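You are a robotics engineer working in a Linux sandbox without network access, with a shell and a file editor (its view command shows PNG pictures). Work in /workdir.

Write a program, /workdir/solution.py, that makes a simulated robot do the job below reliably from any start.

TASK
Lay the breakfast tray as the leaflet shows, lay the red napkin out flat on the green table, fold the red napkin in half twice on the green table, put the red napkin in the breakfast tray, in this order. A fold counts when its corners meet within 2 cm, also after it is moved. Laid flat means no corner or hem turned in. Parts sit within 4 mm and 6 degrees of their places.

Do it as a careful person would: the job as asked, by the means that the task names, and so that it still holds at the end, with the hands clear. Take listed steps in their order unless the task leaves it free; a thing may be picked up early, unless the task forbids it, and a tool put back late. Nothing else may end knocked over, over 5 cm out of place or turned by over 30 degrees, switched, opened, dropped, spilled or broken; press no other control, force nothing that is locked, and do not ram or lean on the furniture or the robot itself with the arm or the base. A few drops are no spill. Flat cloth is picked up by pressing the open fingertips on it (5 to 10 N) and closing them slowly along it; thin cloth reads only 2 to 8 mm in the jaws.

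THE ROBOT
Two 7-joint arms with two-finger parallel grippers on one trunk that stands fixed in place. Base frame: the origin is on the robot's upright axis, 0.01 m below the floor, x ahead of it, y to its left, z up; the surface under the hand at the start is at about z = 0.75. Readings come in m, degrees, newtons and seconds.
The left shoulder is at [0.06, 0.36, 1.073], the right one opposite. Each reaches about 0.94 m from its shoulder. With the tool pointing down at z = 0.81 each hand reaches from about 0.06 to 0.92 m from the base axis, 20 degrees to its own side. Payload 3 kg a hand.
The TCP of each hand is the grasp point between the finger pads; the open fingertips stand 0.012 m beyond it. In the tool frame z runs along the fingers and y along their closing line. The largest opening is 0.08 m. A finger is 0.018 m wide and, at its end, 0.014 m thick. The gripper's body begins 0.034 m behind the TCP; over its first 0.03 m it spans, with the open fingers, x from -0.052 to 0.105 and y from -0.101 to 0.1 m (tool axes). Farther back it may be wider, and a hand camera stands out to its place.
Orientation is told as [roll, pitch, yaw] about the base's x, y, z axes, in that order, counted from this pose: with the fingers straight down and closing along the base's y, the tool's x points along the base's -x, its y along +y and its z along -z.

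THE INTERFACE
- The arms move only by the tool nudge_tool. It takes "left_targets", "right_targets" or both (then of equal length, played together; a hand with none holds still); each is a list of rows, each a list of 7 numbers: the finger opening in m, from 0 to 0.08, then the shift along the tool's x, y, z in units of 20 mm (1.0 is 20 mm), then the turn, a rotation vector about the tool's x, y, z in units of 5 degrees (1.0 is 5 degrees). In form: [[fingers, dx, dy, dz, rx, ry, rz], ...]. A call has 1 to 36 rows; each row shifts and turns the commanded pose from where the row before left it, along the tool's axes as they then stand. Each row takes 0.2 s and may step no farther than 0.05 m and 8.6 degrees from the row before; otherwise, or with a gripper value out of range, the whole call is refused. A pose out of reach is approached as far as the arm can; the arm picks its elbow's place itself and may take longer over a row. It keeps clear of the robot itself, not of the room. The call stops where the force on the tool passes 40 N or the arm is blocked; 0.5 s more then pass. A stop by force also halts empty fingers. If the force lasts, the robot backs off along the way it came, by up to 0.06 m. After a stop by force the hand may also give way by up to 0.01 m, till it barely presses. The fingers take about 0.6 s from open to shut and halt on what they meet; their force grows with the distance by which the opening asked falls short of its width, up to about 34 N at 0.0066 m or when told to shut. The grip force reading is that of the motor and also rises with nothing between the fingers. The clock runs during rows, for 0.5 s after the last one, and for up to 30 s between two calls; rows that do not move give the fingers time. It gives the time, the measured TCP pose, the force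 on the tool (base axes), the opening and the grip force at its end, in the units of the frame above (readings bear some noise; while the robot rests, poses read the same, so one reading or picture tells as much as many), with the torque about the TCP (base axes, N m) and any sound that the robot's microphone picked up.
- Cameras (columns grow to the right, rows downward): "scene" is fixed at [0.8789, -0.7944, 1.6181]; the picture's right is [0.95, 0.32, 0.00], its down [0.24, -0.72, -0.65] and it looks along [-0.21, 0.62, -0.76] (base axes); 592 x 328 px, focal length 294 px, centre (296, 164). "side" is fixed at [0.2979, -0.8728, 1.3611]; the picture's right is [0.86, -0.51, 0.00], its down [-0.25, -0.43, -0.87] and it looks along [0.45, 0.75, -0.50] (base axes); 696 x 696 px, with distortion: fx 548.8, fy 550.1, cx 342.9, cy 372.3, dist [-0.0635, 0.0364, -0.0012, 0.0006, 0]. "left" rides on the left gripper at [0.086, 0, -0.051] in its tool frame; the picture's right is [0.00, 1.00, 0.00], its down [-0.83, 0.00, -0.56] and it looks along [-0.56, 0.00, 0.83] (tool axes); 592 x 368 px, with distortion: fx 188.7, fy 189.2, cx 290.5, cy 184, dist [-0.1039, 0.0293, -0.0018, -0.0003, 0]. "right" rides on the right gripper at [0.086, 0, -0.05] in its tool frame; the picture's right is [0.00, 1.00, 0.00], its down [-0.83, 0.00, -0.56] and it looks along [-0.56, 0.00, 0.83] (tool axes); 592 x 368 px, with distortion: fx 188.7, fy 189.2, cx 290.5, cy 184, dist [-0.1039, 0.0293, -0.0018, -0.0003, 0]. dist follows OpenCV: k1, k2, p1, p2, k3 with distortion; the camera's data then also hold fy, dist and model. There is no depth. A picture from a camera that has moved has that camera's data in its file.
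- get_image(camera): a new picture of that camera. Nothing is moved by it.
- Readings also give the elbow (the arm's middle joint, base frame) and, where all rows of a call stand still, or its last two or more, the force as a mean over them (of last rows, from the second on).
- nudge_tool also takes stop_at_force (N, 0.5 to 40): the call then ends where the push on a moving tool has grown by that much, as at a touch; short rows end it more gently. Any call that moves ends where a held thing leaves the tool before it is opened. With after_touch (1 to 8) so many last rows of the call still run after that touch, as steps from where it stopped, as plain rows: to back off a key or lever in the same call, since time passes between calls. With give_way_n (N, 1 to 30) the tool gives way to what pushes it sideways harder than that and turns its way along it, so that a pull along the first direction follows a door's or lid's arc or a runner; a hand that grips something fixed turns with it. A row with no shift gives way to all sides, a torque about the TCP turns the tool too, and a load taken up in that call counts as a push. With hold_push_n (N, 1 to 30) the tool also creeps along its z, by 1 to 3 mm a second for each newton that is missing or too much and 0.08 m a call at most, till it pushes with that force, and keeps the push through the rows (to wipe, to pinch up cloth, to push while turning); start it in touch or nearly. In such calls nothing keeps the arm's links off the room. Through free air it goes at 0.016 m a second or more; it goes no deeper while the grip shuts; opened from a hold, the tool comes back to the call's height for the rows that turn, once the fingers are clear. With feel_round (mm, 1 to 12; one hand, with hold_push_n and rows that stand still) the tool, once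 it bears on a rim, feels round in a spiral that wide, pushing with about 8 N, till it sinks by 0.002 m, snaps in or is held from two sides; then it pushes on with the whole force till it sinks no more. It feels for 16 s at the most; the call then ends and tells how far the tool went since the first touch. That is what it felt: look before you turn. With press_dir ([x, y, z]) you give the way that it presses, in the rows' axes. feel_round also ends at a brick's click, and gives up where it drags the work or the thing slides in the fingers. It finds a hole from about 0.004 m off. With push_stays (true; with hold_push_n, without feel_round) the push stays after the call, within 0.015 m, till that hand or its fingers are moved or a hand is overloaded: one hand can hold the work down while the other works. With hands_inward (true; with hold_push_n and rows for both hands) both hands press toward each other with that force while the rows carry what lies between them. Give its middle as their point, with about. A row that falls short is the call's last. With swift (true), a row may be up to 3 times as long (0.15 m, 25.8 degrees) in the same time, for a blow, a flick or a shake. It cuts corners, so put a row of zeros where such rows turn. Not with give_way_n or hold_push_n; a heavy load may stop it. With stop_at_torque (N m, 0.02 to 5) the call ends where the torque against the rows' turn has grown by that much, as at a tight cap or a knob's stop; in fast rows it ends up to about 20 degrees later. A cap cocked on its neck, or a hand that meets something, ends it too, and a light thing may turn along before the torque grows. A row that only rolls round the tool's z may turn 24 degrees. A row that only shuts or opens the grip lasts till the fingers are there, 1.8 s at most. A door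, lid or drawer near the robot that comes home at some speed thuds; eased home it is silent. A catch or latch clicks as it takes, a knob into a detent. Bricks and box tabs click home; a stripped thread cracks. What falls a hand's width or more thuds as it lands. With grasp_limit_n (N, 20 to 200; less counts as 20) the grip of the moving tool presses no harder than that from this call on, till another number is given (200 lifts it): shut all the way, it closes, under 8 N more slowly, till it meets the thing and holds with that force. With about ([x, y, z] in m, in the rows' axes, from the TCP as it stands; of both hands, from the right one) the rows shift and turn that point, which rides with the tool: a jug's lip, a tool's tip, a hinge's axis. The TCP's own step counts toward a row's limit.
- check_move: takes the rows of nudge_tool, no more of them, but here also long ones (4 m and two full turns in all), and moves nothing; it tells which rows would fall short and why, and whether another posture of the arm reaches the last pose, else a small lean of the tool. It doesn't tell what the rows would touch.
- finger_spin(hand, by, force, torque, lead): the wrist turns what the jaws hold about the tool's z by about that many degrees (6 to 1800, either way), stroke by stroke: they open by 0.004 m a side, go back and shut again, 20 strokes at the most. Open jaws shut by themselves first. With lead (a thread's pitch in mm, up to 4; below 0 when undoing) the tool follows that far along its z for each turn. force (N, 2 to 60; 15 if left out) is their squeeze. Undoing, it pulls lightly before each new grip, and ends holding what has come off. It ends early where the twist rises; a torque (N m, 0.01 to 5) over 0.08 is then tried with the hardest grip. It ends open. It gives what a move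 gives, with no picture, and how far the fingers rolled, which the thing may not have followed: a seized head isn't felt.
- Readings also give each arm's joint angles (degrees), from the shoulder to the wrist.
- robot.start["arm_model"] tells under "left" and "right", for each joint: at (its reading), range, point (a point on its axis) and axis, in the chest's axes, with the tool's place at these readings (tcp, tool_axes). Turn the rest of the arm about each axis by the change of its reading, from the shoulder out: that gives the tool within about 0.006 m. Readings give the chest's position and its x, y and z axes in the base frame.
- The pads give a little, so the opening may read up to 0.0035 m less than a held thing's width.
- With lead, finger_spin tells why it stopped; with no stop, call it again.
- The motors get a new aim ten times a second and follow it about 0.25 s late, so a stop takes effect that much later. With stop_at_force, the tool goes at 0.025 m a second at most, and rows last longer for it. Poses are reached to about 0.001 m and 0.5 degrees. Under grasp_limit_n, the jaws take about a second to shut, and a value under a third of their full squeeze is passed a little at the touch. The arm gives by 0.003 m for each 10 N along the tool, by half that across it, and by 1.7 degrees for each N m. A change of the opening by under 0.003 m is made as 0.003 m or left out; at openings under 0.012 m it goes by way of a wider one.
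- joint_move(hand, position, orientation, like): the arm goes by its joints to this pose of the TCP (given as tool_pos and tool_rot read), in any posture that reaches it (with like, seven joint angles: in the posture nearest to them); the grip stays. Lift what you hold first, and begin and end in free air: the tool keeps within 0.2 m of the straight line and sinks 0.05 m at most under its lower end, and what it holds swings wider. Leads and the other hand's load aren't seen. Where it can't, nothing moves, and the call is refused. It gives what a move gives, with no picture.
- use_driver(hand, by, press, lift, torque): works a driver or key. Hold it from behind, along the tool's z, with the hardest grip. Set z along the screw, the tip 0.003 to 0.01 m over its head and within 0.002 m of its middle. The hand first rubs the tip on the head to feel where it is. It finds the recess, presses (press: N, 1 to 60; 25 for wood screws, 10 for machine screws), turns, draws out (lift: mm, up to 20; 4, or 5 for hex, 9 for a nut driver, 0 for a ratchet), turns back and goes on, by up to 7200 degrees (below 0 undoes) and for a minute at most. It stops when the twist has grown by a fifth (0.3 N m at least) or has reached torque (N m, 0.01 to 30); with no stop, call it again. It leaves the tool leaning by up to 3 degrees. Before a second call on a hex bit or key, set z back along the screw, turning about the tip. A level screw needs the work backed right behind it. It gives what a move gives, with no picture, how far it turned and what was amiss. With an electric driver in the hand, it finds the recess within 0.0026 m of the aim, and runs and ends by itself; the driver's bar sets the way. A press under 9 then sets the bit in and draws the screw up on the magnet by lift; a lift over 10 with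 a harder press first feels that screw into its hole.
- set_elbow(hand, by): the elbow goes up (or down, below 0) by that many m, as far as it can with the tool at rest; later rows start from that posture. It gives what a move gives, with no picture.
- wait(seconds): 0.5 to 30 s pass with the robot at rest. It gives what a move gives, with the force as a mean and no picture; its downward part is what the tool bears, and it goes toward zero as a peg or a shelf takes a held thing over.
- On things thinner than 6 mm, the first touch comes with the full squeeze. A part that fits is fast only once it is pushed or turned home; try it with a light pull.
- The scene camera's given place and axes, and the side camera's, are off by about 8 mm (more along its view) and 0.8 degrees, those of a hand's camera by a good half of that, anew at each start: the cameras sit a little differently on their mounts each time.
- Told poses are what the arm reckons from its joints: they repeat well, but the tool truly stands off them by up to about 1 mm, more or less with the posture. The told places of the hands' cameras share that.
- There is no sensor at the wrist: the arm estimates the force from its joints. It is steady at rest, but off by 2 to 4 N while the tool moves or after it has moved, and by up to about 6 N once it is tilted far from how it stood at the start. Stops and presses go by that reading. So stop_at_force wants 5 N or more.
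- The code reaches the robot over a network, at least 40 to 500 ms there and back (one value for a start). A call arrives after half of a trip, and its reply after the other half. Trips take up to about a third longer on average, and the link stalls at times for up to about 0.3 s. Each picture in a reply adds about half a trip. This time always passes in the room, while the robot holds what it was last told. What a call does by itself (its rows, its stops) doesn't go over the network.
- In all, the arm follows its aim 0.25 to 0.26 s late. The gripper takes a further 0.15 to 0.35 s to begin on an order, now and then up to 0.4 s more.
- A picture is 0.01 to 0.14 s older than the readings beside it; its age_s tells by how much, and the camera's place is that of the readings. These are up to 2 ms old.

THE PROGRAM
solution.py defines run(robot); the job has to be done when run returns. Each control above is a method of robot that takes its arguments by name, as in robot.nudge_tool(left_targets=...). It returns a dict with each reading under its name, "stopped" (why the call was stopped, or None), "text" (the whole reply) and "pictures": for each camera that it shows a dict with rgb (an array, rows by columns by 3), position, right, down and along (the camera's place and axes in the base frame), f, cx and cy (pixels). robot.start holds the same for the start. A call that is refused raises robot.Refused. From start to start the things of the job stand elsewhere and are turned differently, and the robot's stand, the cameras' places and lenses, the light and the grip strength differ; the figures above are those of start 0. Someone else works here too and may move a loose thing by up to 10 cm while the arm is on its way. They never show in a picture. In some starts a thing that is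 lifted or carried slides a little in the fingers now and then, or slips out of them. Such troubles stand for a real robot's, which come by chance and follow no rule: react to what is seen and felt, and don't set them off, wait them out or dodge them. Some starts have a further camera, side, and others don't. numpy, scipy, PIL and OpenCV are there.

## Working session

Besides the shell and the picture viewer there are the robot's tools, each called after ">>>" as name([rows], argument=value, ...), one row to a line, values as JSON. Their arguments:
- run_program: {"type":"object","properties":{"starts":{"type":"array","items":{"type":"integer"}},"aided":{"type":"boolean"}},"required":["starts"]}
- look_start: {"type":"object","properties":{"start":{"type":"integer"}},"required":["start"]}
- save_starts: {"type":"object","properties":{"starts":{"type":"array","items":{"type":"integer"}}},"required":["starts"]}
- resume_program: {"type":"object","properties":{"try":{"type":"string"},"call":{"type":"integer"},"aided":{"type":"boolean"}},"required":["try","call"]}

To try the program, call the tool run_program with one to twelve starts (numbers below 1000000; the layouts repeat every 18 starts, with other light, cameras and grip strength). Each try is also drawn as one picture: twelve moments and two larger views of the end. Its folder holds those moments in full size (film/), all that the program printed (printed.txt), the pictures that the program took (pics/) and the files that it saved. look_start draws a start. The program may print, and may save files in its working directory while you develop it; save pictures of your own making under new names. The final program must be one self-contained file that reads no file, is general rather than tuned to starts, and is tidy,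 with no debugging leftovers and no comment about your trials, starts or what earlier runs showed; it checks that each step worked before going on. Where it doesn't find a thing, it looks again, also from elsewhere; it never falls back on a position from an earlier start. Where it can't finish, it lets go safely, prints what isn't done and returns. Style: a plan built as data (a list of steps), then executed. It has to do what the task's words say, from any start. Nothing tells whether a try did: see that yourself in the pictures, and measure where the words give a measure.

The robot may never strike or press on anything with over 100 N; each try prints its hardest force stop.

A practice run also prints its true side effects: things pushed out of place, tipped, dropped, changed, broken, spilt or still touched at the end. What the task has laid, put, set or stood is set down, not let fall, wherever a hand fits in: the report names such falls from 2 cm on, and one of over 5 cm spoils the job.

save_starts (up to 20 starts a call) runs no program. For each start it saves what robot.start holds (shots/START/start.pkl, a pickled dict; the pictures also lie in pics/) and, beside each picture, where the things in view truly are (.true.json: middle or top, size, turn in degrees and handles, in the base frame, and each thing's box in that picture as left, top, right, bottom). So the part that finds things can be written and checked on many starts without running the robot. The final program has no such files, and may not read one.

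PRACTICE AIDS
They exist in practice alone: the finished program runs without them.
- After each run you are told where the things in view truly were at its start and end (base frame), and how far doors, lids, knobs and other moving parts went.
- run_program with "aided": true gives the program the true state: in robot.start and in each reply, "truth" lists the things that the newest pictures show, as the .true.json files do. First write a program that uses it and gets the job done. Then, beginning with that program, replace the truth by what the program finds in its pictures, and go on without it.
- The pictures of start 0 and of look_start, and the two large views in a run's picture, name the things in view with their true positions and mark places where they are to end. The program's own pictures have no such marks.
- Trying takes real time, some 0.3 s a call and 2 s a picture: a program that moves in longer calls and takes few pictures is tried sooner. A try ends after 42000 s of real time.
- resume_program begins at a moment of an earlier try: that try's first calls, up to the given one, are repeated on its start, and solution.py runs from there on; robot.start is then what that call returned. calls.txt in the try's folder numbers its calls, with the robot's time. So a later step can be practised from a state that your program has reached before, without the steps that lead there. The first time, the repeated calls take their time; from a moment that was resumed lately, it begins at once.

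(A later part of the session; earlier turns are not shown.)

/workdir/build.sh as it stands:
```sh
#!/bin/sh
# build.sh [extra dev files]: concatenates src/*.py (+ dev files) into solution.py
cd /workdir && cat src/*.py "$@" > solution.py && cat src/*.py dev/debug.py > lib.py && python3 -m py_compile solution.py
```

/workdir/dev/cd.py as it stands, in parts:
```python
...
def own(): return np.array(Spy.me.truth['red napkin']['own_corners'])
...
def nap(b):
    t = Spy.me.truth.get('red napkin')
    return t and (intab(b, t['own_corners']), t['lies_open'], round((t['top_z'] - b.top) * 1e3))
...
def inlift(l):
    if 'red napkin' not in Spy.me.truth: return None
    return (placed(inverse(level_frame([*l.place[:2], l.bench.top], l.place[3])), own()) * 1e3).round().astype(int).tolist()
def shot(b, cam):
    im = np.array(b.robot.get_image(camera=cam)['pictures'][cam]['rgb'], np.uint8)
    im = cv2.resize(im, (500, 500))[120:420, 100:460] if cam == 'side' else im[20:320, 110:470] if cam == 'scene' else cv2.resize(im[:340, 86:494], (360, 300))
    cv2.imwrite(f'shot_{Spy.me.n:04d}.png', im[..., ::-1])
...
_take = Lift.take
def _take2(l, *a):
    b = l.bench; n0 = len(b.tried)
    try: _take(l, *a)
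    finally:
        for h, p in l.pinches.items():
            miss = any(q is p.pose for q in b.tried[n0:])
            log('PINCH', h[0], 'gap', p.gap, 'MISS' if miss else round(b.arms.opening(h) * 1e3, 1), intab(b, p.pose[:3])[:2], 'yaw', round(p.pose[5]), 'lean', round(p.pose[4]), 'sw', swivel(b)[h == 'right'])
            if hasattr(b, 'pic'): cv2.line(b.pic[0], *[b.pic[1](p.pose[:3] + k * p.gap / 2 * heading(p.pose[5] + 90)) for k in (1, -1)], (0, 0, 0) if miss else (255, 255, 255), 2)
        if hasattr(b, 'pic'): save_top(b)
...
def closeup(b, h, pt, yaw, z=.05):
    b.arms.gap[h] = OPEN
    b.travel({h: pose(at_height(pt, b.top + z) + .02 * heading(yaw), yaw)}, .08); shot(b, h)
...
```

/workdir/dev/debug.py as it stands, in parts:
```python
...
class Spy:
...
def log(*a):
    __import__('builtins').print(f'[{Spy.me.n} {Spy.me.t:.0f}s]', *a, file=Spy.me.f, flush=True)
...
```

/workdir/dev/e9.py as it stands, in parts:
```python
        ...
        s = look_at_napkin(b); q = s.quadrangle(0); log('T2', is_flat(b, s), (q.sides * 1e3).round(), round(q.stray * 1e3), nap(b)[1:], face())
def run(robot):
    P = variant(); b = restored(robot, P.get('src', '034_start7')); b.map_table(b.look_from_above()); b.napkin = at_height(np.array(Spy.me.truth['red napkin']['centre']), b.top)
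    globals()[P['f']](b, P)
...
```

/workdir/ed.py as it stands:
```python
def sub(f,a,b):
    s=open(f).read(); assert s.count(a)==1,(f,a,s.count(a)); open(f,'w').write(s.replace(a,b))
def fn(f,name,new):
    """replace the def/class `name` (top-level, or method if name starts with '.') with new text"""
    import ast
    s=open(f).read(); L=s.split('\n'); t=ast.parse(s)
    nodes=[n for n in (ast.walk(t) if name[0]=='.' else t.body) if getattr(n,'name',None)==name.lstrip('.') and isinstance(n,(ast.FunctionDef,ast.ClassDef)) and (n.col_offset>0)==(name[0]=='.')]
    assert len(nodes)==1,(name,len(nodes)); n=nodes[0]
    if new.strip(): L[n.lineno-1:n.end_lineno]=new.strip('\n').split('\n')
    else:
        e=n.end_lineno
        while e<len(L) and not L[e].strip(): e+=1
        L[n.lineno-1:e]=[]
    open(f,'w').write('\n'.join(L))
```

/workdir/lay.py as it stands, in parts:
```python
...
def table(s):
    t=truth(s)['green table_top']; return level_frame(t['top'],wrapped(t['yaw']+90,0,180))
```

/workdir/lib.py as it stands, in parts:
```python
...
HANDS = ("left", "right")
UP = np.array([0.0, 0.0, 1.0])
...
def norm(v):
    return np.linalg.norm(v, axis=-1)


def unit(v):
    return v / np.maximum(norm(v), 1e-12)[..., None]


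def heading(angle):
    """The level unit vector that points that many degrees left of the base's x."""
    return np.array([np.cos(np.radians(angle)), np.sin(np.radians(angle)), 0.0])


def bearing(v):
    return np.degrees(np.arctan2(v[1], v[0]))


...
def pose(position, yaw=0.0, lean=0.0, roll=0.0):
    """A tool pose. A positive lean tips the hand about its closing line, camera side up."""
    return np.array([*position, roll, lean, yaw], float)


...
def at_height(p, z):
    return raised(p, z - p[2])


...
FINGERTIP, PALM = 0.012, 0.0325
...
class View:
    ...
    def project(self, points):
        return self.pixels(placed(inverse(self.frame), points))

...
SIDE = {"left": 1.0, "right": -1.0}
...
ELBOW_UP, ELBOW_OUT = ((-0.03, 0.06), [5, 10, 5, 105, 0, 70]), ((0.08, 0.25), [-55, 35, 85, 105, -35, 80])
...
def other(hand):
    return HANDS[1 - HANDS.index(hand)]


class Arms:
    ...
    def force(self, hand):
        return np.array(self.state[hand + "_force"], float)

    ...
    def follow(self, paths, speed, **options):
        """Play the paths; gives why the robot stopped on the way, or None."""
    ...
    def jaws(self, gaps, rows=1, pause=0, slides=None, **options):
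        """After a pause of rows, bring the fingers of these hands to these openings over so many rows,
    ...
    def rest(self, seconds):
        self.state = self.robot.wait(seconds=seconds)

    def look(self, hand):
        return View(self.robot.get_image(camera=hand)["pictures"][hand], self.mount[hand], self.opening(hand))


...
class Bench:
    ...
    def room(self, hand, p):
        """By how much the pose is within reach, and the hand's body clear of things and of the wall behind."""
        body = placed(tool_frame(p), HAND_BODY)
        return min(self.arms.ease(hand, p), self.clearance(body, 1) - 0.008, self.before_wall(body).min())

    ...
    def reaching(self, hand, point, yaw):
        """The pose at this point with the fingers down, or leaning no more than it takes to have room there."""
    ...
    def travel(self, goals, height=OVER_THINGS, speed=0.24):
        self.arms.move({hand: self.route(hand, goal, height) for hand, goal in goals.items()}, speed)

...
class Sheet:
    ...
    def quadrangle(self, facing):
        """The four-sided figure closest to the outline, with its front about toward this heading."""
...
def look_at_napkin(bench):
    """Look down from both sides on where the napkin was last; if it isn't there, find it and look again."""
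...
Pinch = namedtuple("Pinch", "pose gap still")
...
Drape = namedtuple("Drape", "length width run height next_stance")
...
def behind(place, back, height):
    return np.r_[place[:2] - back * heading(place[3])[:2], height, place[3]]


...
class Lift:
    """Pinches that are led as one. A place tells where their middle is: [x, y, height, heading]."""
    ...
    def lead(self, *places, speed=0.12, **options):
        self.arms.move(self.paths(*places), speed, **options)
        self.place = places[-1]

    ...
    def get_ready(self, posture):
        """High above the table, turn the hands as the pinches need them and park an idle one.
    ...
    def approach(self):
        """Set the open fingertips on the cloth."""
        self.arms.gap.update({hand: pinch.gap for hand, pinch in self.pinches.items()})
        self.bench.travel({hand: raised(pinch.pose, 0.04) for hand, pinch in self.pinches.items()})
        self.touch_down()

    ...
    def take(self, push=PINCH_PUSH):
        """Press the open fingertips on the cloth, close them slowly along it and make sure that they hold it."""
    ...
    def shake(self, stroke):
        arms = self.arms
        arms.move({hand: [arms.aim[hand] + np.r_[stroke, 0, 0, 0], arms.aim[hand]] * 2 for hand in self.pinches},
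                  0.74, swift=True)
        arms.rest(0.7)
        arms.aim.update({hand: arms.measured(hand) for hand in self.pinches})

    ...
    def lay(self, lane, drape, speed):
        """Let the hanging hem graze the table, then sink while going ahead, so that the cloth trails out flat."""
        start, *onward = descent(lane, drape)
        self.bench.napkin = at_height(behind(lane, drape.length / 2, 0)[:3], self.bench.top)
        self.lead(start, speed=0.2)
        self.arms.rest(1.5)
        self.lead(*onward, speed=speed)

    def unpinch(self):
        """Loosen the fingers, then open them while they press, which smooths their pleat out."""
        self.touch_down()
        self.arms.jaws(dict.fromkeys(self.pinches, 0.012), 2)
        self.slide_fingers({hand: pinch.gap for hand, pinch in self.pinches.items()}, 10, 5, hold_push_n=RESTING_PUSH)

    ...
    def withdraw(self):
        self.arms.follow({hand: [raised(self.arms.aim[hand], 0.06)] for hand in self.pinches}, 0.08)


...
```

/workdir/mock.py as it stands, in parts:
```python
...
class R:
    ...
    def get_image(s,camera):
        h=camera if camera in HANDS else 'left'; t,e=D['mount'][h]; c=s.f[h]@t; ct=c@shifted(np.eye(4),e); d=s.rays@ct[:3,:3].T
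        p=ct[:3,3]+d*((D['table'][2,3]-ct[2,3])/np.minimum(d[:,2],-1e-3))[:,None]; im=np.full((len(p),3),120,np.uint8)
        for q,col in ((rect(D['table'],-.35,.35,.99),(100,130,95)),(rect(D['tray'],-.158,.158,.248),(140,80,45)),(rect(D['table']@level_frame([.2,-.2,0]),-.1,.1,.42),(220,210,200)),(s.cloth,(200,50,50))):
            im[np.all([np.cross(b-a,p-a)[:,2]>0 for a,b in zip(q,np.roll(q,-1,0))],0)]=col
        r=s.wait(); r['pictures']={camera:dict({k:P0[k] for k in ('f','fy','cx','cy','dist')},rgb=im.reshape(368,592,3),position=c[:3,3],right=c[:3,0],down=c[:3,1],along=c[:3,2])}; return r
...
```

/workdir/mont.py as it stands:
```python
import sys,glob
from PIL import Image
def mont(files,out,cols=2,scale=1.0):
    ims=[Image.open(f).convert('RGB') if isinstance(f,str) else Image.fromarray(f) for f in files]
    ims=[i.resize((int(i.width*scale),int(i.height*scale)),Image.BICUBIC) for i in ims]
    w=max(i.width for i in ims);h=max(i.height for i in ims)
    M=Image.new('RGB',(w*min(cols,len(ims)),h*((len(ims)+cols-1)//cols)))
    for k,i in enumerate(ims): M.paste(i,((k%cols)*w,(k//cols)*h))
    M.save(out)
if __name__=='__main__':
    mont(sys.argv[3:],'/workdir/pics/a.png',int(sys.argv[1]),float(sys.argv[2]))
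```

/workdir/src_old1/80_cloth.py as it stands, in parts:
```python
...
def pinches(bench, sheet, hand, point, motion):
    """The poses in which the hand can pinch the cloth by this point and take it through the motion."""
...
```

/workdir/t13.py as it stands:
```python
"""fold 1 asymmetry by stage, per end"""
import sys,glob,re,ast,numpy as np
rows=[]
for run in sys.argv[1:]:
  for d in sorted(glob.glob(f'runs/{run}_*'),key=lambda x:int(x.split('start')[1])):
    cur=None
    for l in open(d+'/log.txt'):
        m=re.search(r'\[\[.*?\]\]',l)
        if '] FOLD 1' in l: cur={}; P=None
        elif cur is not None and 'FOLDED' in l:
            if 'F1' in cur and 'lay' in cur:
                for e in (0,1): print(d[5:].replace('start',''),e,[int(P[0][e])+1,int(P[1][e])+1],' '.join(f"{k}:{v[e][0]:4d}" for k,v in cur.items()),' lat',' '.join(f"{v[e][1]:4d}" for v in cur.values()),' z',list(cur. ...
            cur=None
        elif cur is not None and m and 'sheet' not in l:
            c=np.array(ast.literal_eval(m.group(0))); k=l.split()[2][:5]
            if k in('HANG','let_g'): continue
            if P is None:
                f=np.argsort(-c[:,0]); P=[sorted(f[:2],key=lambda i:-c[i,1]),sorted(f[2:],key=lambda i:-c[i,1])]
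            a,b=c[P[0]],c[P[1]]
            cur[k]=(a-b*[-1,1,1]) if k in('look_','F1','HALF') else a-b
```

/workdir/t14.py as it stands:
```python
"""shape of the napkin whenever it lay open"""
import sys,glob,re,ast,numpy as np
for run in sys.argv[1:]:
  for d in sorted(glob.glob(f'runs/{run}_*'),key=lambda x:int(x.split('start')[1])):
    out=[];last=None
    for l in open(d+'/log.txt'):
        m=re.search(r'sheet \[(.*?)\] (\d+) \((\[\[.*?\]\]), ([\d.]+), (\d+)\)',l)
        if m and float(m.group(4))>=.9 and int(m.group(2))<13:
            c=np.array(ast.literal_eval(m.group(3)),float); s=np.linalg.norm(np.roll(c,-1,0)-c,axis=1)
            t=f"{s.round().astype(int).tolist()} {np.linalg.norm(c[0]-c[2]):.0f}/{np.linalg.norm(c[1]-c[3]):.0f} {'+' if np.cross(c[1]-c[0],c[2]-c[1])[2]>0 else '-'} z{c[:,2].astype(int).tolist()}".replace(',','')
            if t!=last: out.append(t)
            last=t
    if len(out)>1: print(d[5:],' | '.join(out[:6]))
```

```bash
cd /workdir
python3 - <<'E'
from ed import *
sub('dev/cd.py','''    try: _take(l, *a)
    finally:
        for h, p in l.pinches.items():
            miss = any(q is p.pose for q in b.tried[n0:])''','''    ok = False
    try: _take(l, *a); ok = True
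    finally:
        for h, p in l.pinches.items():
            miss = not ok and any(q is p.pose for q in b.tried[n0:])''')
sub('dev/e9.py','def run(robot):','''def shape(b, tag):
    b.robot.get_image(camera='scene'); c = own(); log('T1', tag, (norm(np.roll(c, -1, 0) - c) * 1e3).round().astype(int).tolist(), round(1e3 * norm(c[0] - c[2])), round(1e3 * norm(c[1] - c[3])), [round(1e3 * (z - b.top)) for z in c[:, 2]], nap(b)[1:], [b.arms.force(h).round().tolist() for h in HANDS])
def press_pull(b, pts, by, push=5, gap=.03):
    pts = dict(zip(HANDS, sorted(pts, key=lambda p: -p[1]))); yaw = bearing(b.table[:, 0])
    l = Lift(b, {h: Pinch(b.reaching(h, at_height(p, b.top + FINGERTIP), yaw - 90 * SIDE[h]), gap, 0) for h, p in pts.items()}, 0)
    l.get_ready(ELBOW_OUT); l.approach(); a = b.arms
    a.jaws(dict.fromkeys(HANDS, gap), 6, slides=dict.fromkeys(HANDS, 0), hold_push_n=push)
    for k, d in enumerate(by):
        a.follow({h: [a.aim[h] + np.r_[d / 2 * unit(at_height(pts[h] - pts[other(h)], 0)), 0, 0, 0]] for h in HANDS}, .01, hold_push_n=push, push_stays=True); shape(b, f'pull{k}')
    l.withdraw(); shape(b, 'up'); a.rest(10); shape(b, 'rest')
def stretches(b, P):
    look_at_napkin(b); shape(b, 'start')
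    for i, j in P['pairs']:
        c = own(); m = c.mean(axis=0)
        press_pull(b, [m + (c[k] - m) * P.get('at', .7) for k in (i, j)], P.get('by', [.015, .015])); look_at_napkin(b)
def run(robot):''')
E
echo '[{"f":"stretches","pairs":[[1,3],[0,2],[1,3]]}]' > dev/queue.json; ./build.sh dev/debug.py dev/cd.py dev/e9.py; cat ex.sh
```

```text
#!/bin/sh
for r in "$@"; do grep -hE "VARIANT|\] [FT][0-9]|Error|Setback|passed its|leant" runs/${r}_*/log.txt | sed 's/^\[[0-9]* [0-9]*s\] //; s/,//g' | cut -c1-150; done
```

>>> resume_program(try="034_start7", call=305, aided=true)

```text
start 7: the program ran to its end; ended at 711 s after 57 calls; force stops 0; side effects: none; picture: runs/058_start7/film.png
truly, at the start (base frame, m): blue juice glass middle [0.682, 0.247, 0.79], turned -34.0 degrees; white egg cup middle [0.599, 0.129, 0.775], turned 44.0 degrees; small honey jar middle [0.743, 0.006, 0.772], turned -94.0 degrees; salt shaker middle [0.455, 0.145, 0.781], turned -88.0 degrees; white egg middle [0.517, 0.248, 0.768], turned 46.0 degrees; red napkin middle [0.606, -0.141, 0.769], its own corners [[0.62, -0.041, 0.756], [0.515, -0.115, 0.753], [0.532, -0.257, 0.749], [0.705, -0.144, 0.749]], 31% lying open; green table top [0.658, -0.129, 0.749], turned -88.0 degrees; breakfast tray top [0.488, -0.461, 0.755], turned -88.0 degrees; egg rest middle [0.391, 0.27, 0.756], turned -88.0 degrees; breakfast tray middle [0.522, -0.46, 0.758], turned -88.0 degrees
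truly, at the end (base frame, m): blue juice glass middle [0.638, -0.375, 0.796], turned -35.0 degrees; white egg cup middle [0.641, -0.434, 0.781], turned -61.0 degrees; small honey jar middle [0.644, -0.491, 0.778], turned -49.0 degrees; salt shaker middle [0.646, -0.544, 0.787], turned -43.0 degrees; white egg middle [0.641, -0.434, 0.819], turned -148.0 degrees; red napkin middle [0.623, 0.082, 0.75], its own corners [[0.444, -0.089, 0.753], [0.434, 0.265, 0.749], [0.798, 0.264, 0.749], [0.81, -0.105, 0.749]], 95% lying open; green table top [0.658, -0.129, 0.749], turned -88.0 degrees; breakfast tray top [0.488, -0.462, 0.755], turned -88.0 degrees; egg rest middle [0.391, 0.27, 0.756], turned -88.0 degrees; breakfast tray leaflet middle [0.874, -0.341, 0.881], turned -84.0 degrees
```

```bash
cd /workdir; ./ex.sh 058
```

```text
VARIANT {'f': 'stretches' 'pairs': [[1 3] [0 2] [1 3]]}
T1 start [360 360 369 368] 519 511 [3 0 0 0] (0.96 14) [[-1.0 3.0 -0.0] [1.0 -1.0 -1.0]]
T1 pull0 [362 369 372 372] 515 528 [3 0 0 0] (0.98 9) [[0.0 1.0 4.0] [-0.0 2.0 3.0]]
T1 pull1 [362 372 367 371] 506 535 [3 0 0 0] (0.97 10) [[2.0 1.0 6.0] [-2.0 3.0 3.0]]
T1 up [352 366 367 369] 501 527 [3 0 0 0] (0.95 7) [[1.0 3.0 -1.0] [1.0 1.0 -2.0]]
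T1 rest [352 366 367 369] 501 527 [3 0 0 0] (0.95 7) [[1.0 3.0 -1.0] [1.0 1.0 -2.0]]
T1 pull0 [359 372 370 371] 516 525 [4 0 0 0] (0.96 6) [[-1.0 1.0 6.0] [4.0 1.0 5.0]]
T1 pull1 [366 374 375 371] 530 520 [3 0 0 0] (0.98 11) [[-0.0 1.0 5.0] [2.0 1.0 5.0]]
T1 up [365 372 374 369] 526 520 [4 0 0 0] (0.98 10) [[2.0 2.0 -0.0] [-0.0 -0.0 -1.0]]
T1 rest [365 372 374 369] 526 520 [4 0 0 0] (0.98 10) [[2.0 2.0 0.0] [-1.0 -0.0 -1.0]]
T1 pull0 [370 375 377 370] 521 534 [5 0 0 0] (1.0 6) [[3.0 0.0 2.0] [-1.0 2.0 4.0]]
T1 pull1 [368 373 370 369] 506 541 [5 0 0 0] (0.97 12) [[4.0 -1.0 5.0] [-2.0 2.0 4.0]]
T1 up [354 364 369 366] 500 528 [4 0 0 0] (0.95 6) [[0.0 3.0 -2.0] [1.0 -1.0 -0.0]]
T1 rest [354 364 369 366] 500 528 [4 0 0 0] (0.95 6) [[0.0 3.0 -2.0] [1.0 -0.0 -0.0]]
```

```bash
cd /workdir
python3 - <<'E'
from ed import *
sub('dev/e9.py','def run(robot):','''def tent(b, P, way):
    a = b.arms; sheet = look_at_napkin(b); yaw = bearing(b.table[:, 0]); c = sheet.quadrangle(yaw).corners; A = P.get('apex', .074); gap = P.get('gap', .055)
    ends = dict(left=c[[0, 1]], right=c[[3, 2]]) if way == 0 else dict(left=c[[1, 0]], right=c[[2, 3]])
    pts = {h: e[0] + A * unit(e[1] - e[0]) for h, e in ends.items()}; ahead = bearing(pts['left'] - pts['right']) - 90
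    l = Lift(b, {h: Pinch(pose(at_height(p + .018 * unit(pts[other(h)] - p), b.top + FINGERTIP), ahead - 90 * SIDE[h]), gap, 0) for h, p in pts.items()}, ahead + way)
    F = A - gap / 2; L = .372 - A - gap / 2 + FINGERTIP
    drape = Drape(L, .37, L + .06, F + FINGERTIP + .008, {}); end = np.r_[(b.home + (A * -1 + .186 - gap / 2 - .02) * heading(yaw + way))[:2], drape.height, yaw + way]
    l.get_ready(ELBOW_OUT); l.take(); l.lead(behind(l.place, .1, L + .025), speed=.2); l.lay(end, drape, .15)
    pic = (lambda: shot(b, 'right')) if P.get('pics') else (lambda: None)
    pic(); l.lead(*[behind(end, F * np.sin(t) * P.get('back', 1), FINGERTIP + max(F * np.cos(t) - P.get('dip', .008), .006)) for t in np.radians([0, 20, 40, 60, 80])], speed=.05); pic()
    l.pinches = {h: p._replace(still=-np.sign(heading(end[3]) @ heading(a.aim[h][5] + 90)), gap=P.get('open', gap)) for h, p in l.pinches.items()}
    l.unpinch(); pic(); log('T3', inlift(l))
    a.follow({h: [a.aim[h] + np.r_[P.get('pull', .09) * heading(end[3]), 0, 0, 0]] for h in HANDS}, .04, hold_push_n=5); pic(); l.withdraw(); b.napkin = b.home; shape(b, 'laid')
def tents(b, P):
    b.home = look_at_napkin(b).middle
    for k, way in enumerate(P['ways']): tent(b, dict(P, pics=k < 2), way)
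    look_at_napkin(b)
def run(robot):''')
E
echo '[{"f":"tents","ways":[0,180,0,180]}]' > dev/queue.json; ./build.sh dev/debug.py dev/cd.py dev/e9.py; cat sv.py sh.py
```

```text
import sys,glob,re,numpy as np
from PIL import Image
from mont import mont
# sv.py cols scale RUN... : shots and tops in order, a new row after each top
cols=int(sys.argv[1]); ims=[]
for r in sys.argv[3:]:
    fs=sorted(glob.glob(f'runs/{r}*/shot_*.png')+glob.glob(f'runs/{r}*/top_*.png'),key=lambda f:f[-8:])
    while fs and 'top_' in fs[0]: fs.pop(0)
    for f,g in zip(fs,fs[1:]+['']):
        if 'top_' in f and 'top_' in g: continue
        a=np.array(Image.open(f))
        ims.append(a[10:310,40:400] if 'top_' in f else a)
        if 'top_' in f: ims+=[np.zeros((300,360,3),np.uint8)]*(-len(ims)%cols)
mont(ims,'pics/a.png',cols,float(sys.argv[2]))
import sys,glob,numpy as np
from PIL import Image
from mont import mont
# sh.py cols scale RUN... : shots only
mont([np.array(Image.open(f)) for r in sys.argv[3:] for f in sorted(glob.glob(f'runs/{r}*/shot_*.png'))],'pics/a.png',int(sys.argv[1]),float(sys.argv[2]))
```

>>> resume_program(try="034_start7", call=305, aided=true)

```text
start 7: the program ran to its end; ended at 826 s after 99 calls; force stops 0; side effects: none; picture: runs/059_start7/film.png
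truly, at the start (base frame, m): blue juice glass middle [0.682, 0.247, 0.79], turned -34.0 degrees; white egg cup middle [0.599, 0.129, 0.775], turned 44.0 degrees; small honey jar middle [0.743, 0.006, 0.772], turned -94.0 degrees; salt shaker middle [0.455, 0.145, 0.781], turned -88.0 degrees; white egg middle [0.517, 0.248, 0.768], turned 46.0 degrees; red napkin middle [0.606, -0.141, 0.769], its own corners [[0.62, -0.041, 0.756], [0.515, -0.115, 0.753], [0.532, -0.257, 0.749], [0.705, -0.144, 0.749]], 31% lying open; green table top [0.658, -0.129, 0.749], turned -88.0 degrees; breakfast tray top [0.488, -0.461, 0.755], turned -88.0 degrees; egg rest middle [0.391, 0.27, 0.756], turned -88.0 degrees; breakfast tray middle [0.522, -0.46, 0.758], turned -88.0 degrees
truly, at the end (base frame, m): blue juice glass middle [0.638, -0.375, 0.796], turned -35.0 degrees; white egg cup middle [0.641, -0.434, 0.781], turned -61.0 degrees; small honey jar middle [0.644, -0.491, 0.778], turned -49.0 degrees; salt shaker middle [0.646, -0.544, 0.787], turned -43.0 degrees; white egg middle [0.641, -0.434, 0.819], turned -148.0 degrees; red napkin middle [0.524, 0.09, 0.75], its own corners [[0.419, -0.095, 0.749], [0.435, 0.268, 0.749], [0.676, 0.283, 0.749], [0.68, -0.092, 0.749]], 72% lying open; green table top [0.658, -0.129, 0.749], turned -88.0 degrees; breakfast tray top [0.488, -0.462, 0.755], turned -88.0 degrees; egg rest middle [0.39, 0.27, 0.756], turned -87.0 degrees; breakfast tray leaflet middle [0.874, -0.341, 0.881], turned -84.0 degrees
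```

```bash
cd /workdir && ./ex.sh 059; python3 sv.py 5 0.9 059
```

```text
VARIANT {'f': 'tents' 'ways': [0 180 0 180]}
T3 [[-172 -182 4] [-165 185 0] [101 179 0] [99 -170 0]]
T1 laid [366 261 354 269] 451 443 [4 0 0 0] (0.68 24) [[0.0 2.0 1.0] [0.0 -1.0 -3.0]]
T3 [[96 176 4] [64 -183 0] [-199 -174 0] [-163 198 0]]
T1 laid [361 263 375 259] 455 447 [1 0 0 0] (0.71 7) [[2.0 3.0 -1.0] [0.0 -1.0 -2.0]]
T3 [[-169 -188 2] [-170 182 0] [100 180 0] [100 -170 0]]
T1 laid [370 266 358 262] 455 445 [2 0 0 0] (0.68 25) [[-0.0 3.0 -0.0] [0.0 0.0 -2.0]]
T3 [[97 180 0] [68 -185 0] [-174 -188 0] [-164 186 0]]
T1 laid [363 241 375 261] 457 435 [0 0 0 0] (0.72 16) [[0.0 4.0 0.0] [1.0 1.0 -1.0]]
```

View /workdir/pics/a.png

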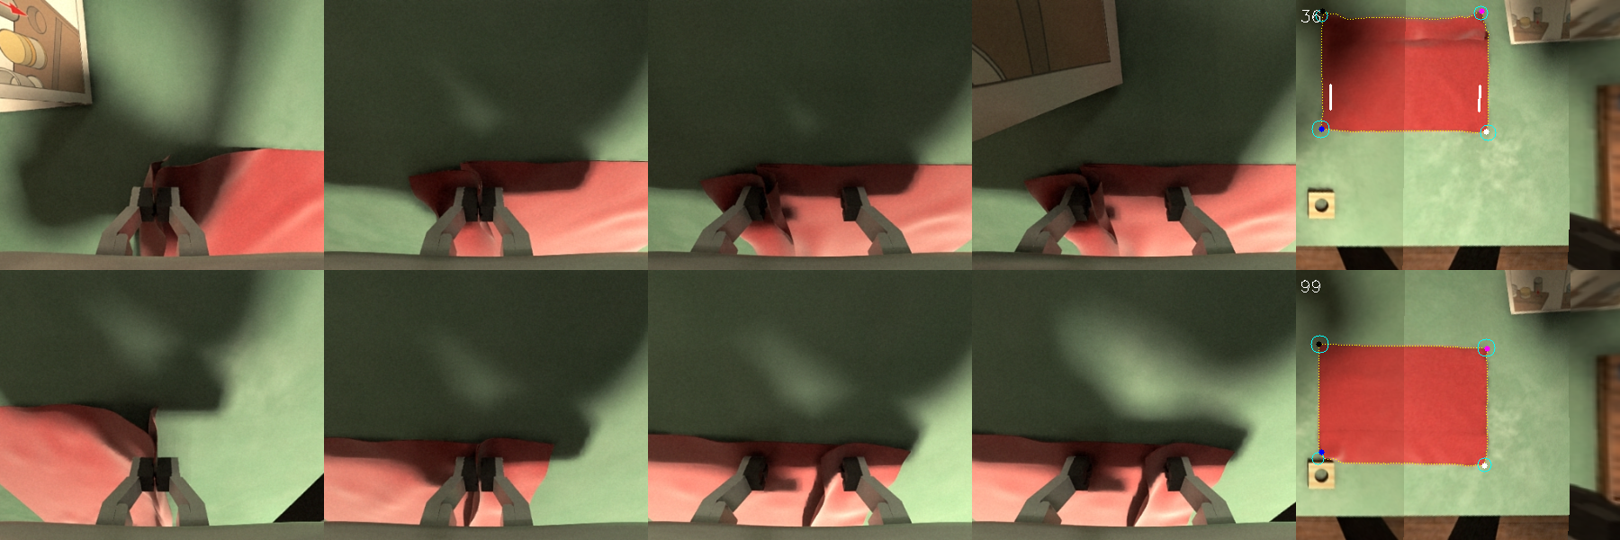

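```bash
cd /workdir
python3 - <<'E'
from ed import *
sub('dev/e9.py','''    l.pinches = {h: p._replace(still=-np.sign(heading(end[3]) @ heading(a.aim[h][5] + 90)), gap=P.get('open', gap)) for h, p in l.pinches.items()}
    l.unpinch(); pic(); log('T3', inlift(l))
    a.follow({h: [a.aim[h] + np.r_[P.get('pull', .09) * heading(end[3]), 0, 0, 0]] for h in HANDS}, .04, hold_push_n=5); pic(); l.withdraw(); b.napkin = b.home; shape(b, 'laid')
''','''    a.jaws(dict.fromkeys(HANDS, .03), 3); l.lead(behind(l.place, .035, .04), speed=.06); l.withdraw(); b.napkin = b.home; shape(b, 'laid')
    for n in range(4):
        s = look_at_napkin(b); c = s.quadrangle(end[3]).corners; k = min((0, 3), key=lambda k: norm(c[k] - c[k - 2])); log('T2', [round(1e3 * norm(c[k] - c[k - 2])) for k in (0, 3)]); cv2.imwrite(f'shot_{Spy.me.n:04d}.png', cv2.imread(f'top_{Spy.me.n:04d}.png')[10:310, 40:400])
        if norm(c[k] - c[k - 2]) > .517 or n == 3: break
        pull_diagonal(b, c[k], c[k - 2]); shape(b, 'pulled')
def pull_diagonal(b, fixed, loose):
    a = b.arms; way, slack = unit(loose - fixed), .53 - norm(loose - fixed); holder = 'left' if fixed[1] > loose[1] else 'right'
    pts = {holder: fixed + .03 * way, other(holder): loose - (slack + .04) * way}
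    l = Lift(b, {h: Pinch(max((b.reaching(h, at_height(p, b.top + FINGERTIP), -y * SIDE[h]) for y in (90, 60, 30, 0)), key=lambda q: min(b.room(h, q), .01)), 0.0, 0) for h, p in pts.items()}, 0)
    l.get_ready(ELBOW_UP); l.approach(); a.jaws(dict.fromkeys(HANDS, 0.0), 6, slides=dict.fromkeys(HANDS, 0), hold_push_n=5)
    a.follow({h: [a.aim[h] + np.r_[(h != holder) * slack * way, 0, 0, 0]] for h in HANDS}, .03, hold_push_n=5); l.withdraw()
''')
sub('dev/e9.py',"(A * -1 + .186 - gap / 2 - .02)",".17")
sub('dev/e9.py',"dict(P, pics=k < 2)","P")
E
echo '[{"f":"tents","ways":[0,180,0,180]}]' > dev/queue.json; ./build.sh dev/debug.py dev/cd.py dev/e9.py; python3 t10.py 051 | tail -15 | cut -c1-200
```

```text
Ls calm 1/6 89 81 96 97 46 94
Ls slack 0/9 75 94 67 87 47 84 88 75 83
Ls taut 0/8 93 95 80 87 95 84 81 88
ss slack 0/2 47 65
ss taut 0/1 79

LL + 12 1/7 88 83 92 93 96 92 99
LL + 14 3/4 97 99 85 96
LL + 23 0/15 88 93 93 93 93 92 87 89 88 92 93 94 93 90 90
LL + 34 4/9 99 98 98 94 96 83 92 97 97
LL - 12 1/1 95
LL - 14 0/3 98 88 88
LL - 23 2/6 90 96 96 89 81 97
LL - 34 0/3 51 97 98
```

>>> resume_program(try="034_start7", call=305, aided=true)

```text
start 7: the program ran to its end; ended at 1085 s after 218 calls; force stops 0; side effects: none; picture: runs/060_start7/film.png
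truly, at the start (base frame, m): blue juice glass middle [0.682, 0.247, 0.79], turned -34.0 degrees; white egg cup middle [0.599, 0.129, 0.775], turned 44.0 degrees; small honey jar middle [0.743, 0.006, 0.772], turned -94.0 degrees; salt shaker middle [0.455, 0.145, 0.781], turned -88.0 degrees; white egg middle [0.517, 0.248, 0.768], turned 46.0 degrees; red napkin middle [0.606, -0.141, 0.769], its own corners [[0.62, -0.041, 0.756], [0.515, -0.115, 0.753], [0.532, -0.257, 0.749], [0.705, -0.144, 0.749]], 31% lying open; green table top [0.658, -0.129, 0.749], turned -88.0 degrees; breakfast tray top [0.488, -0.461, 0.755], turned -88.0 degrees; egg rest middle [0.391, 0.27, 0.756], turned -88.0 degrees; breakfast tray middle [0.522, -0.46, 0.758], turned -88.0 degrees
truly, at the end (base frame, m): blue juice glass middle [0.638, -0.375, 0.796], turned -35.0 degrees; white egg cup middle [0.641, -0.434, 0.781], turned -61.0 degrees; small honey jar middle [0.644, -0.491, 0.778], turned -49.0 degrees; salt shaker middle [0.646, -0.544, 0.787], turned -43.0 degrees; white egg middle [0.641, -0.434, 0.819], turned -148.0 degrees; red napkin middle [0.649, 0.06, 0.754], its own corners [[0.477, -0.103, 0.749], [0.563, 0.188, 0.749], [0.702, 0.275, 0.749], [0.753, -0.084, 0.752]], 60% lying open; green table top [0.658, -0.129, 0.749], turned -88.0 degrees; breakfast tray top [0.488, -0.462, 0.755], turned -88.0 degrees; egg rest middle [0.391, 0.27, 0.756], turned -88.0 degrees
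~~~~~~~~~~~~~~^^^^^^^^^^^^^^^^^^^^^^^^^^^^^^^^^^^^^^^^^^^^^^^^^^^^^^^^^^^^^^^^^^^^^^^^^^^^^^^
  File "solution.py", line 750, in move
    raise Setback(stopped)
<run_path>.Setback: the arm fell short
```

```bash
cd /workdir && ./ex.sh 060; python3 sh.py 4 1 060
```

```text
VARIANT {'f': 'tents' 'ways': [0 180 0 180]}
T1 laid [357 256 371 259] 450 443 [2 0 0 0] (0.7 18) [[1.0 3.0 -0.0] [2.0 -0.0 -1.0]]
T2 [451 451]
T1 pulled [362 298 360 288] 513 411 [2 0 0 0] (0.75 34) [[1.0 2.0 0.0] [2.0 0.0 -0.0]]
T2 [520 407]
T1 pulled [357 352 354 326] 486 497 [3 0 1 0] (0.87 14) [[2.0 2.0 -1.0] [1.0 0.0 1.0]]
T2 [479 509]
T1 pulled [362 362 356 329] 523 472 [3 0 0 0] (0.88 13) [[1.0 3.0 1.0] [0.0 -2.0 -1.0]]
T2 [521 478]
T1 laid [360 252 371 222] 449 421 [0 0 0 0] (0.62 25) [[2.0 2.0 -0.0] [1.0 -0.0 -0.0]]
T2 [447 429]
T1 pulled [368 255 370 295] 434 484 [0 0 0 0] (0.77 19) [[2.0 3.0 1.0] [2.0 -1.0 -3.0]]
T2 [439 499]
T1 pulled [355 312 374 308] 490 466 [1 0 0 0] (0.83 17) [[1.0 1.0 0.0] [3.0 -0.0 -2.0]]
T2 [499 473]
T1 pulled [366 315 370 328] 479 498 [2 0 0 0] (0.88 16) [[0.0 2.0 1.0] [2.0 0.0 -2.0]]
T2 [482 512]
T1 laid [375 240 371 224] 454 424 [2 0 0 0] (0.72 28) [[0.0 3.0 -0.0] [1.0 1.0 -2.0]]
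T2 [463 443]
T1 pulled [363 289 367 285] 446 482 [3 0 0 2] (0.83 15) [[1.0 1.0 -1.0] [2.0 0.0 -2.0]]
T2 [460 510]
T1 pulled [373 284 362 313] 483 463 [2 0 1 0] (0.84 19) [[1.0 2.0 -2.0] [0.0 1.0 -2.0]]
T2 [505 471]
T1 pulled [367 296 372 324] 462 502 [3 0 0 0] (0.87 19) [[0.0 3.0 -0.0] [-0.0 0.0 -3.0]]
T2 [475 517]
T1 laid [359 223 374 227] 424 436 [0 0 0 0] (0.63 20) [[-0.0 4.0 0.0] [2.0 -0.0 -2.0]]
T2 [436 447]
T1 pulled [362 239 371 239] 497 369 [0 0 0 3] (0.69 37) [[-2.0 2.0 -1.0] [0.0 -0.0 -2.0]]
T2 [505 392]
T1 pulled [303 164 363 277] 440 332 [0 0 0 3] (0.6 35) [[0.0 4.0 -2.0] [0.0 -1.0 -2.0]]
T2 [460 353]
    raise Setback(stopped)
<run_path>.Setback: the arm fell short
```

View /workdir/pics/a.png

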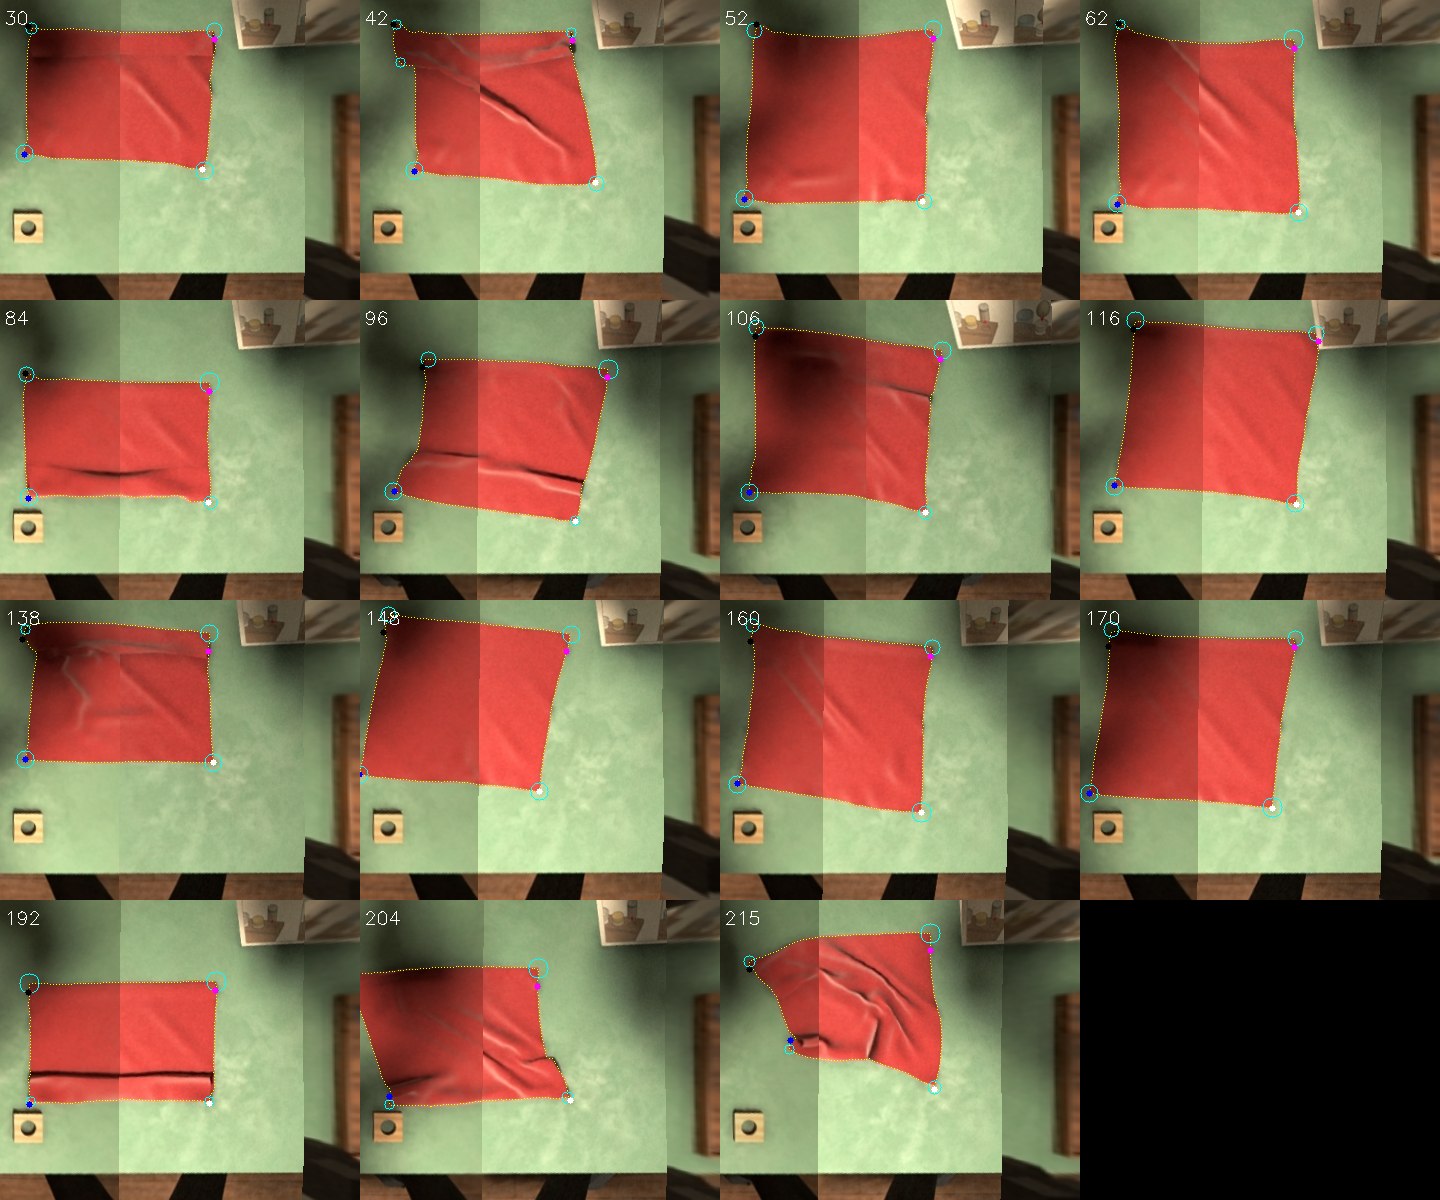

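```bash
cd /workdir
python3 - <<'E'
from ed import *
sub('dev/e9.py','def run(robot):','''def tucks(b, P):
    a = b.arms; sheet = look_at_napkin(b); shape(b, 'start'); yaw = bearing(b.table[:, 0]); c = sheet.quadrangle(yaw).corners
    closeup(b, 'left', c[0] - .02 * heading(yaw), 30, .05); sheet = look_at_napkin(b)
    pts = {h: e[0] + .056 * unit(e[1] - e[0]) for h, e in dict(left=c[[1, 0]], right=c[[2, 3]]).items()}; ahead = bearing(pts['left'] - pts['right']) - 90
    l = Lift(b, {h: Pinch(pose(at_height(p + .018 * unit(pts[other(h)] - p), b.top + FINGERTIP), ahead - 90 * SIDE[h]), .055, 0) for h, p in pts.items()}, ahead)
    l.get_ready(ELBOW_OUT); l.take(); mid = np.r_[sheet.middle[:2] - [.05, 0], .42, yaw]
    def see(tag): shot(b, 'side'); log('T2', tag, inlift(l)[2:], round(l.place[2] * 1e3))
    l.lead(mid, speed=.2); a.rest(2); see('hang')
    for name, way in (('toward', 1), ('away', -1)):
        l.lead(behind(mid, -.1 * way, .33)); a.rest(1); l.lead(behind(mid, -.1 * way, .305), behind(mid, 0, .28), behind(mid, .1 * way, .26), speed=.1); see(name); l.lead(mid); a.rest(1.5); see('hang')
    l.shake(-.08 * UP); a.rest(1); see('shaken')
    l.shake(-.09 * heading(yaw)); a.rest(1); see('swung')
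def run(robot):''')
E
echo '[{"f":"tucks"}]' > dev/queue.json; ./build.sh dev/debug.py dev/cd.py dev/e9.py; sed -n '419,424p' runs/060_start7/calls.txt | cut -c1-100
```

```text
419 860.2 s nudge_tool
420 860.5 s get_image
421 860.7 s get_image
422 862.8 s nudge_tool
423 862.9 s get_image
424 863.1 s get_image
```

>>> resume_program(try="060_start7", call=421, aided=true)

```text
start 7: the program ran to its end; ended at 936 s after 47 calls; force stops 0; side effects: red napkin is still touched; picture: runs/061_start7/film.png
truly, at the start (base frame, m): blue juice glass middle [0.682, 0.247, 0.79], turned -34.0 degrees; white egg cup middle [0.599, 0.129, 0.775], turned 44.0 degrees; small honey jar middle [0.743, 0.006, 0.772], turned -94.0 degrees; salt shaker middle [0.455, 0.145, 0.781], turned -88.0 degrees; white egg middle [0.517, 0.248, 0.768], turned 46.0 degrees; red napkin middle [0.606, -0.141, 0.769], its own corners [[0.62, -0.041, 0.756], [0.515, -0.115, 0.753], [0.532, -0.257, 0.749], [0.705, -0.144, 0.749]], 31% lying open; green table top [0.658, -0.129, 0.749], turned -88.0 degrees; breakfast tray top [0.488, -0.461, 0.755], turned -88.0 degrees; egg rest middle [0.391, 0.27, 0.756], turned -88.0 degrees; breakfast tray middle [0.522, -0.46, 0.758], turned -88.0 degrees
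truly, at the end (base frame, m): blue juice glass middle [0.638, -0.375, 0.796], turned -35.0 degrees; white egg cup middle [0.641, -0.434, 0.781], turned -61.0 degrees; small honey jar middle [0.644, -0.491, 0.778], turned -49.0 degrees; salt shaker middle [0.646, -0.544, 0.787], turned -43.0 degrees; white egg middle [0.641, -0.434, 0.819], turned -148.0 degrees; red napkin middle [0.584, 0.034, 1.046], its own corners [[0.573, -0.14, 1.097], [0.573, 0.227, 1.103], [0.567, 0.212, 0.874], [0.57, -0.158, 0.903]], 8% lying open; green table top [0.658, -0.129, 0.749], turned -88.0 degrees; breakfast tray top [0.488, -0.462, 0.755], turned -88.0 degrees
```

```bash
cd /workdir && ./ex.sh 061; python3 sh.py 4 1.1 061
```

```text
VARIANT {'f': 'tucks'}
T1 start [361 267 349 244] 431 444 [0 0 0 0] (0.79 26) [[0.0 2.0 0.0] [0.0 0.0 -1.0]]
T2 hang [[-9 172 125] [-18 -199 154]] 420
T2 toward [[43 172 0] [32 -196 0]] 260
T2 hang [[-7 171 125] [-21 -199 155]] 420
T2 away [[-72 166 0] [-27 -203 4]] 260
T2 hang [[-7 171 125] [-22 -199 155]] 420
T2 shaken [[-9 173 125] [-19 -198 154]] 420
T2 swung [[-10 173 125] [-21 -197 154]] 420
```

View /workdir/pics/a.png

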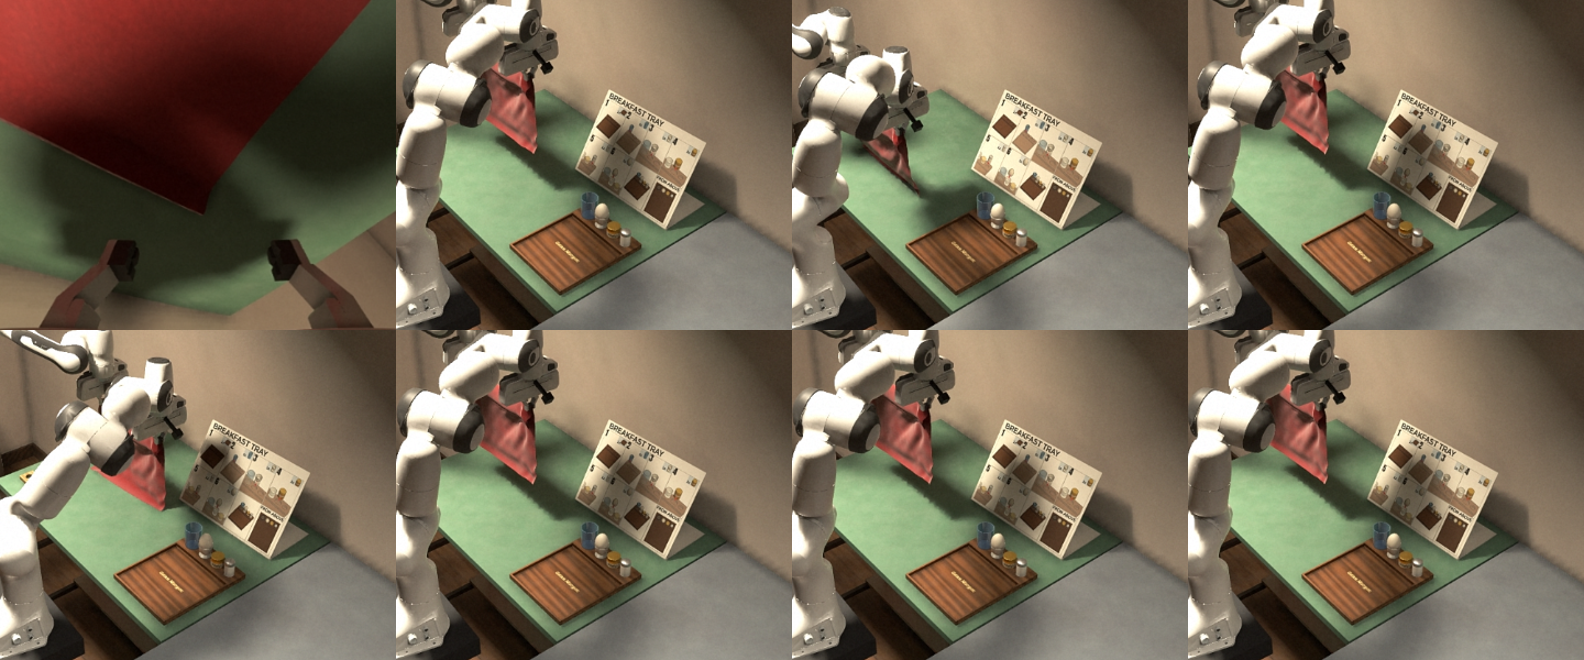

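```bash
cd /workdir
python3 - <<'E'
from ed import *
sub('dev/e9.py','def run(robot):','''def crop_at(b, cam, pt, half=60):
    v = b.arms.look(cam); c = v.project(pt()); x, y = int(np.clip(c[0] - half * 1.2, 0, 591 - half * 2.4)), int(np.clip(c[1] - half, 0, 367 - 2 * half))
    im = v.rgb[y:y + 2 * half, x:x + int(half * 2.4)]; im = 255 * np.clip(im / np.percentile(im, 99), 0, 1) ** .7
    cv2.imwrite(f'shot_{Spy.me.n:04d}.png', cv2.resize(im, (360, 300), interpolation=cv2.INTER_CUBIC).clip(0, 255).astype(np.uint8)[..., ::-1])
def inspect(b, P):
    a = b.arms; sheet = look_at_napkin(b); yaw = bearing(b.table[:, 0]); c = sheet.quadrangle(yaw).corners; k4 = lambda: own()[3]
    a.move = lambda paths, speed=.24, **o: a.follow(paths, speed, **o)
    for y in (0, 70): b.travel({'right': pose(at_height(k4(), b.top + .04) + .03 * heading(y), y)}); crop_at(b, 'right', k4)
    l = Lift(b, {'left': Pinch(pose(at_height(c[1] + .056 * unit(c[0] - c[1]) + .018 * unit(c[2] - c[1]), b.top + FINGERTIP), yaw - 90), .055, 0)}, 0)
    l.get_ready(ELBOW_OUT); l.take(); l.lead(np.r_[.58, .02, .58, 0], speed=.2); a.rest(3); shot(b, 'side')
    for y, z in ((0, .0), (60, 0), (120, 0), (170, 0)): b.travel({'right': pose(k4() - .06 * heading(y) + UP * z, y, -25)}, .05); crop_at(b, 'right', k4, 50)
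    log('T2', inlift(l))
def run(robot):''')
E
echo '[{"f":"inspect"}]' > dev/queue.json; ./build.sh dev/debug.py dev/cd.py dev/e9.py
```

```text
(no output)
```

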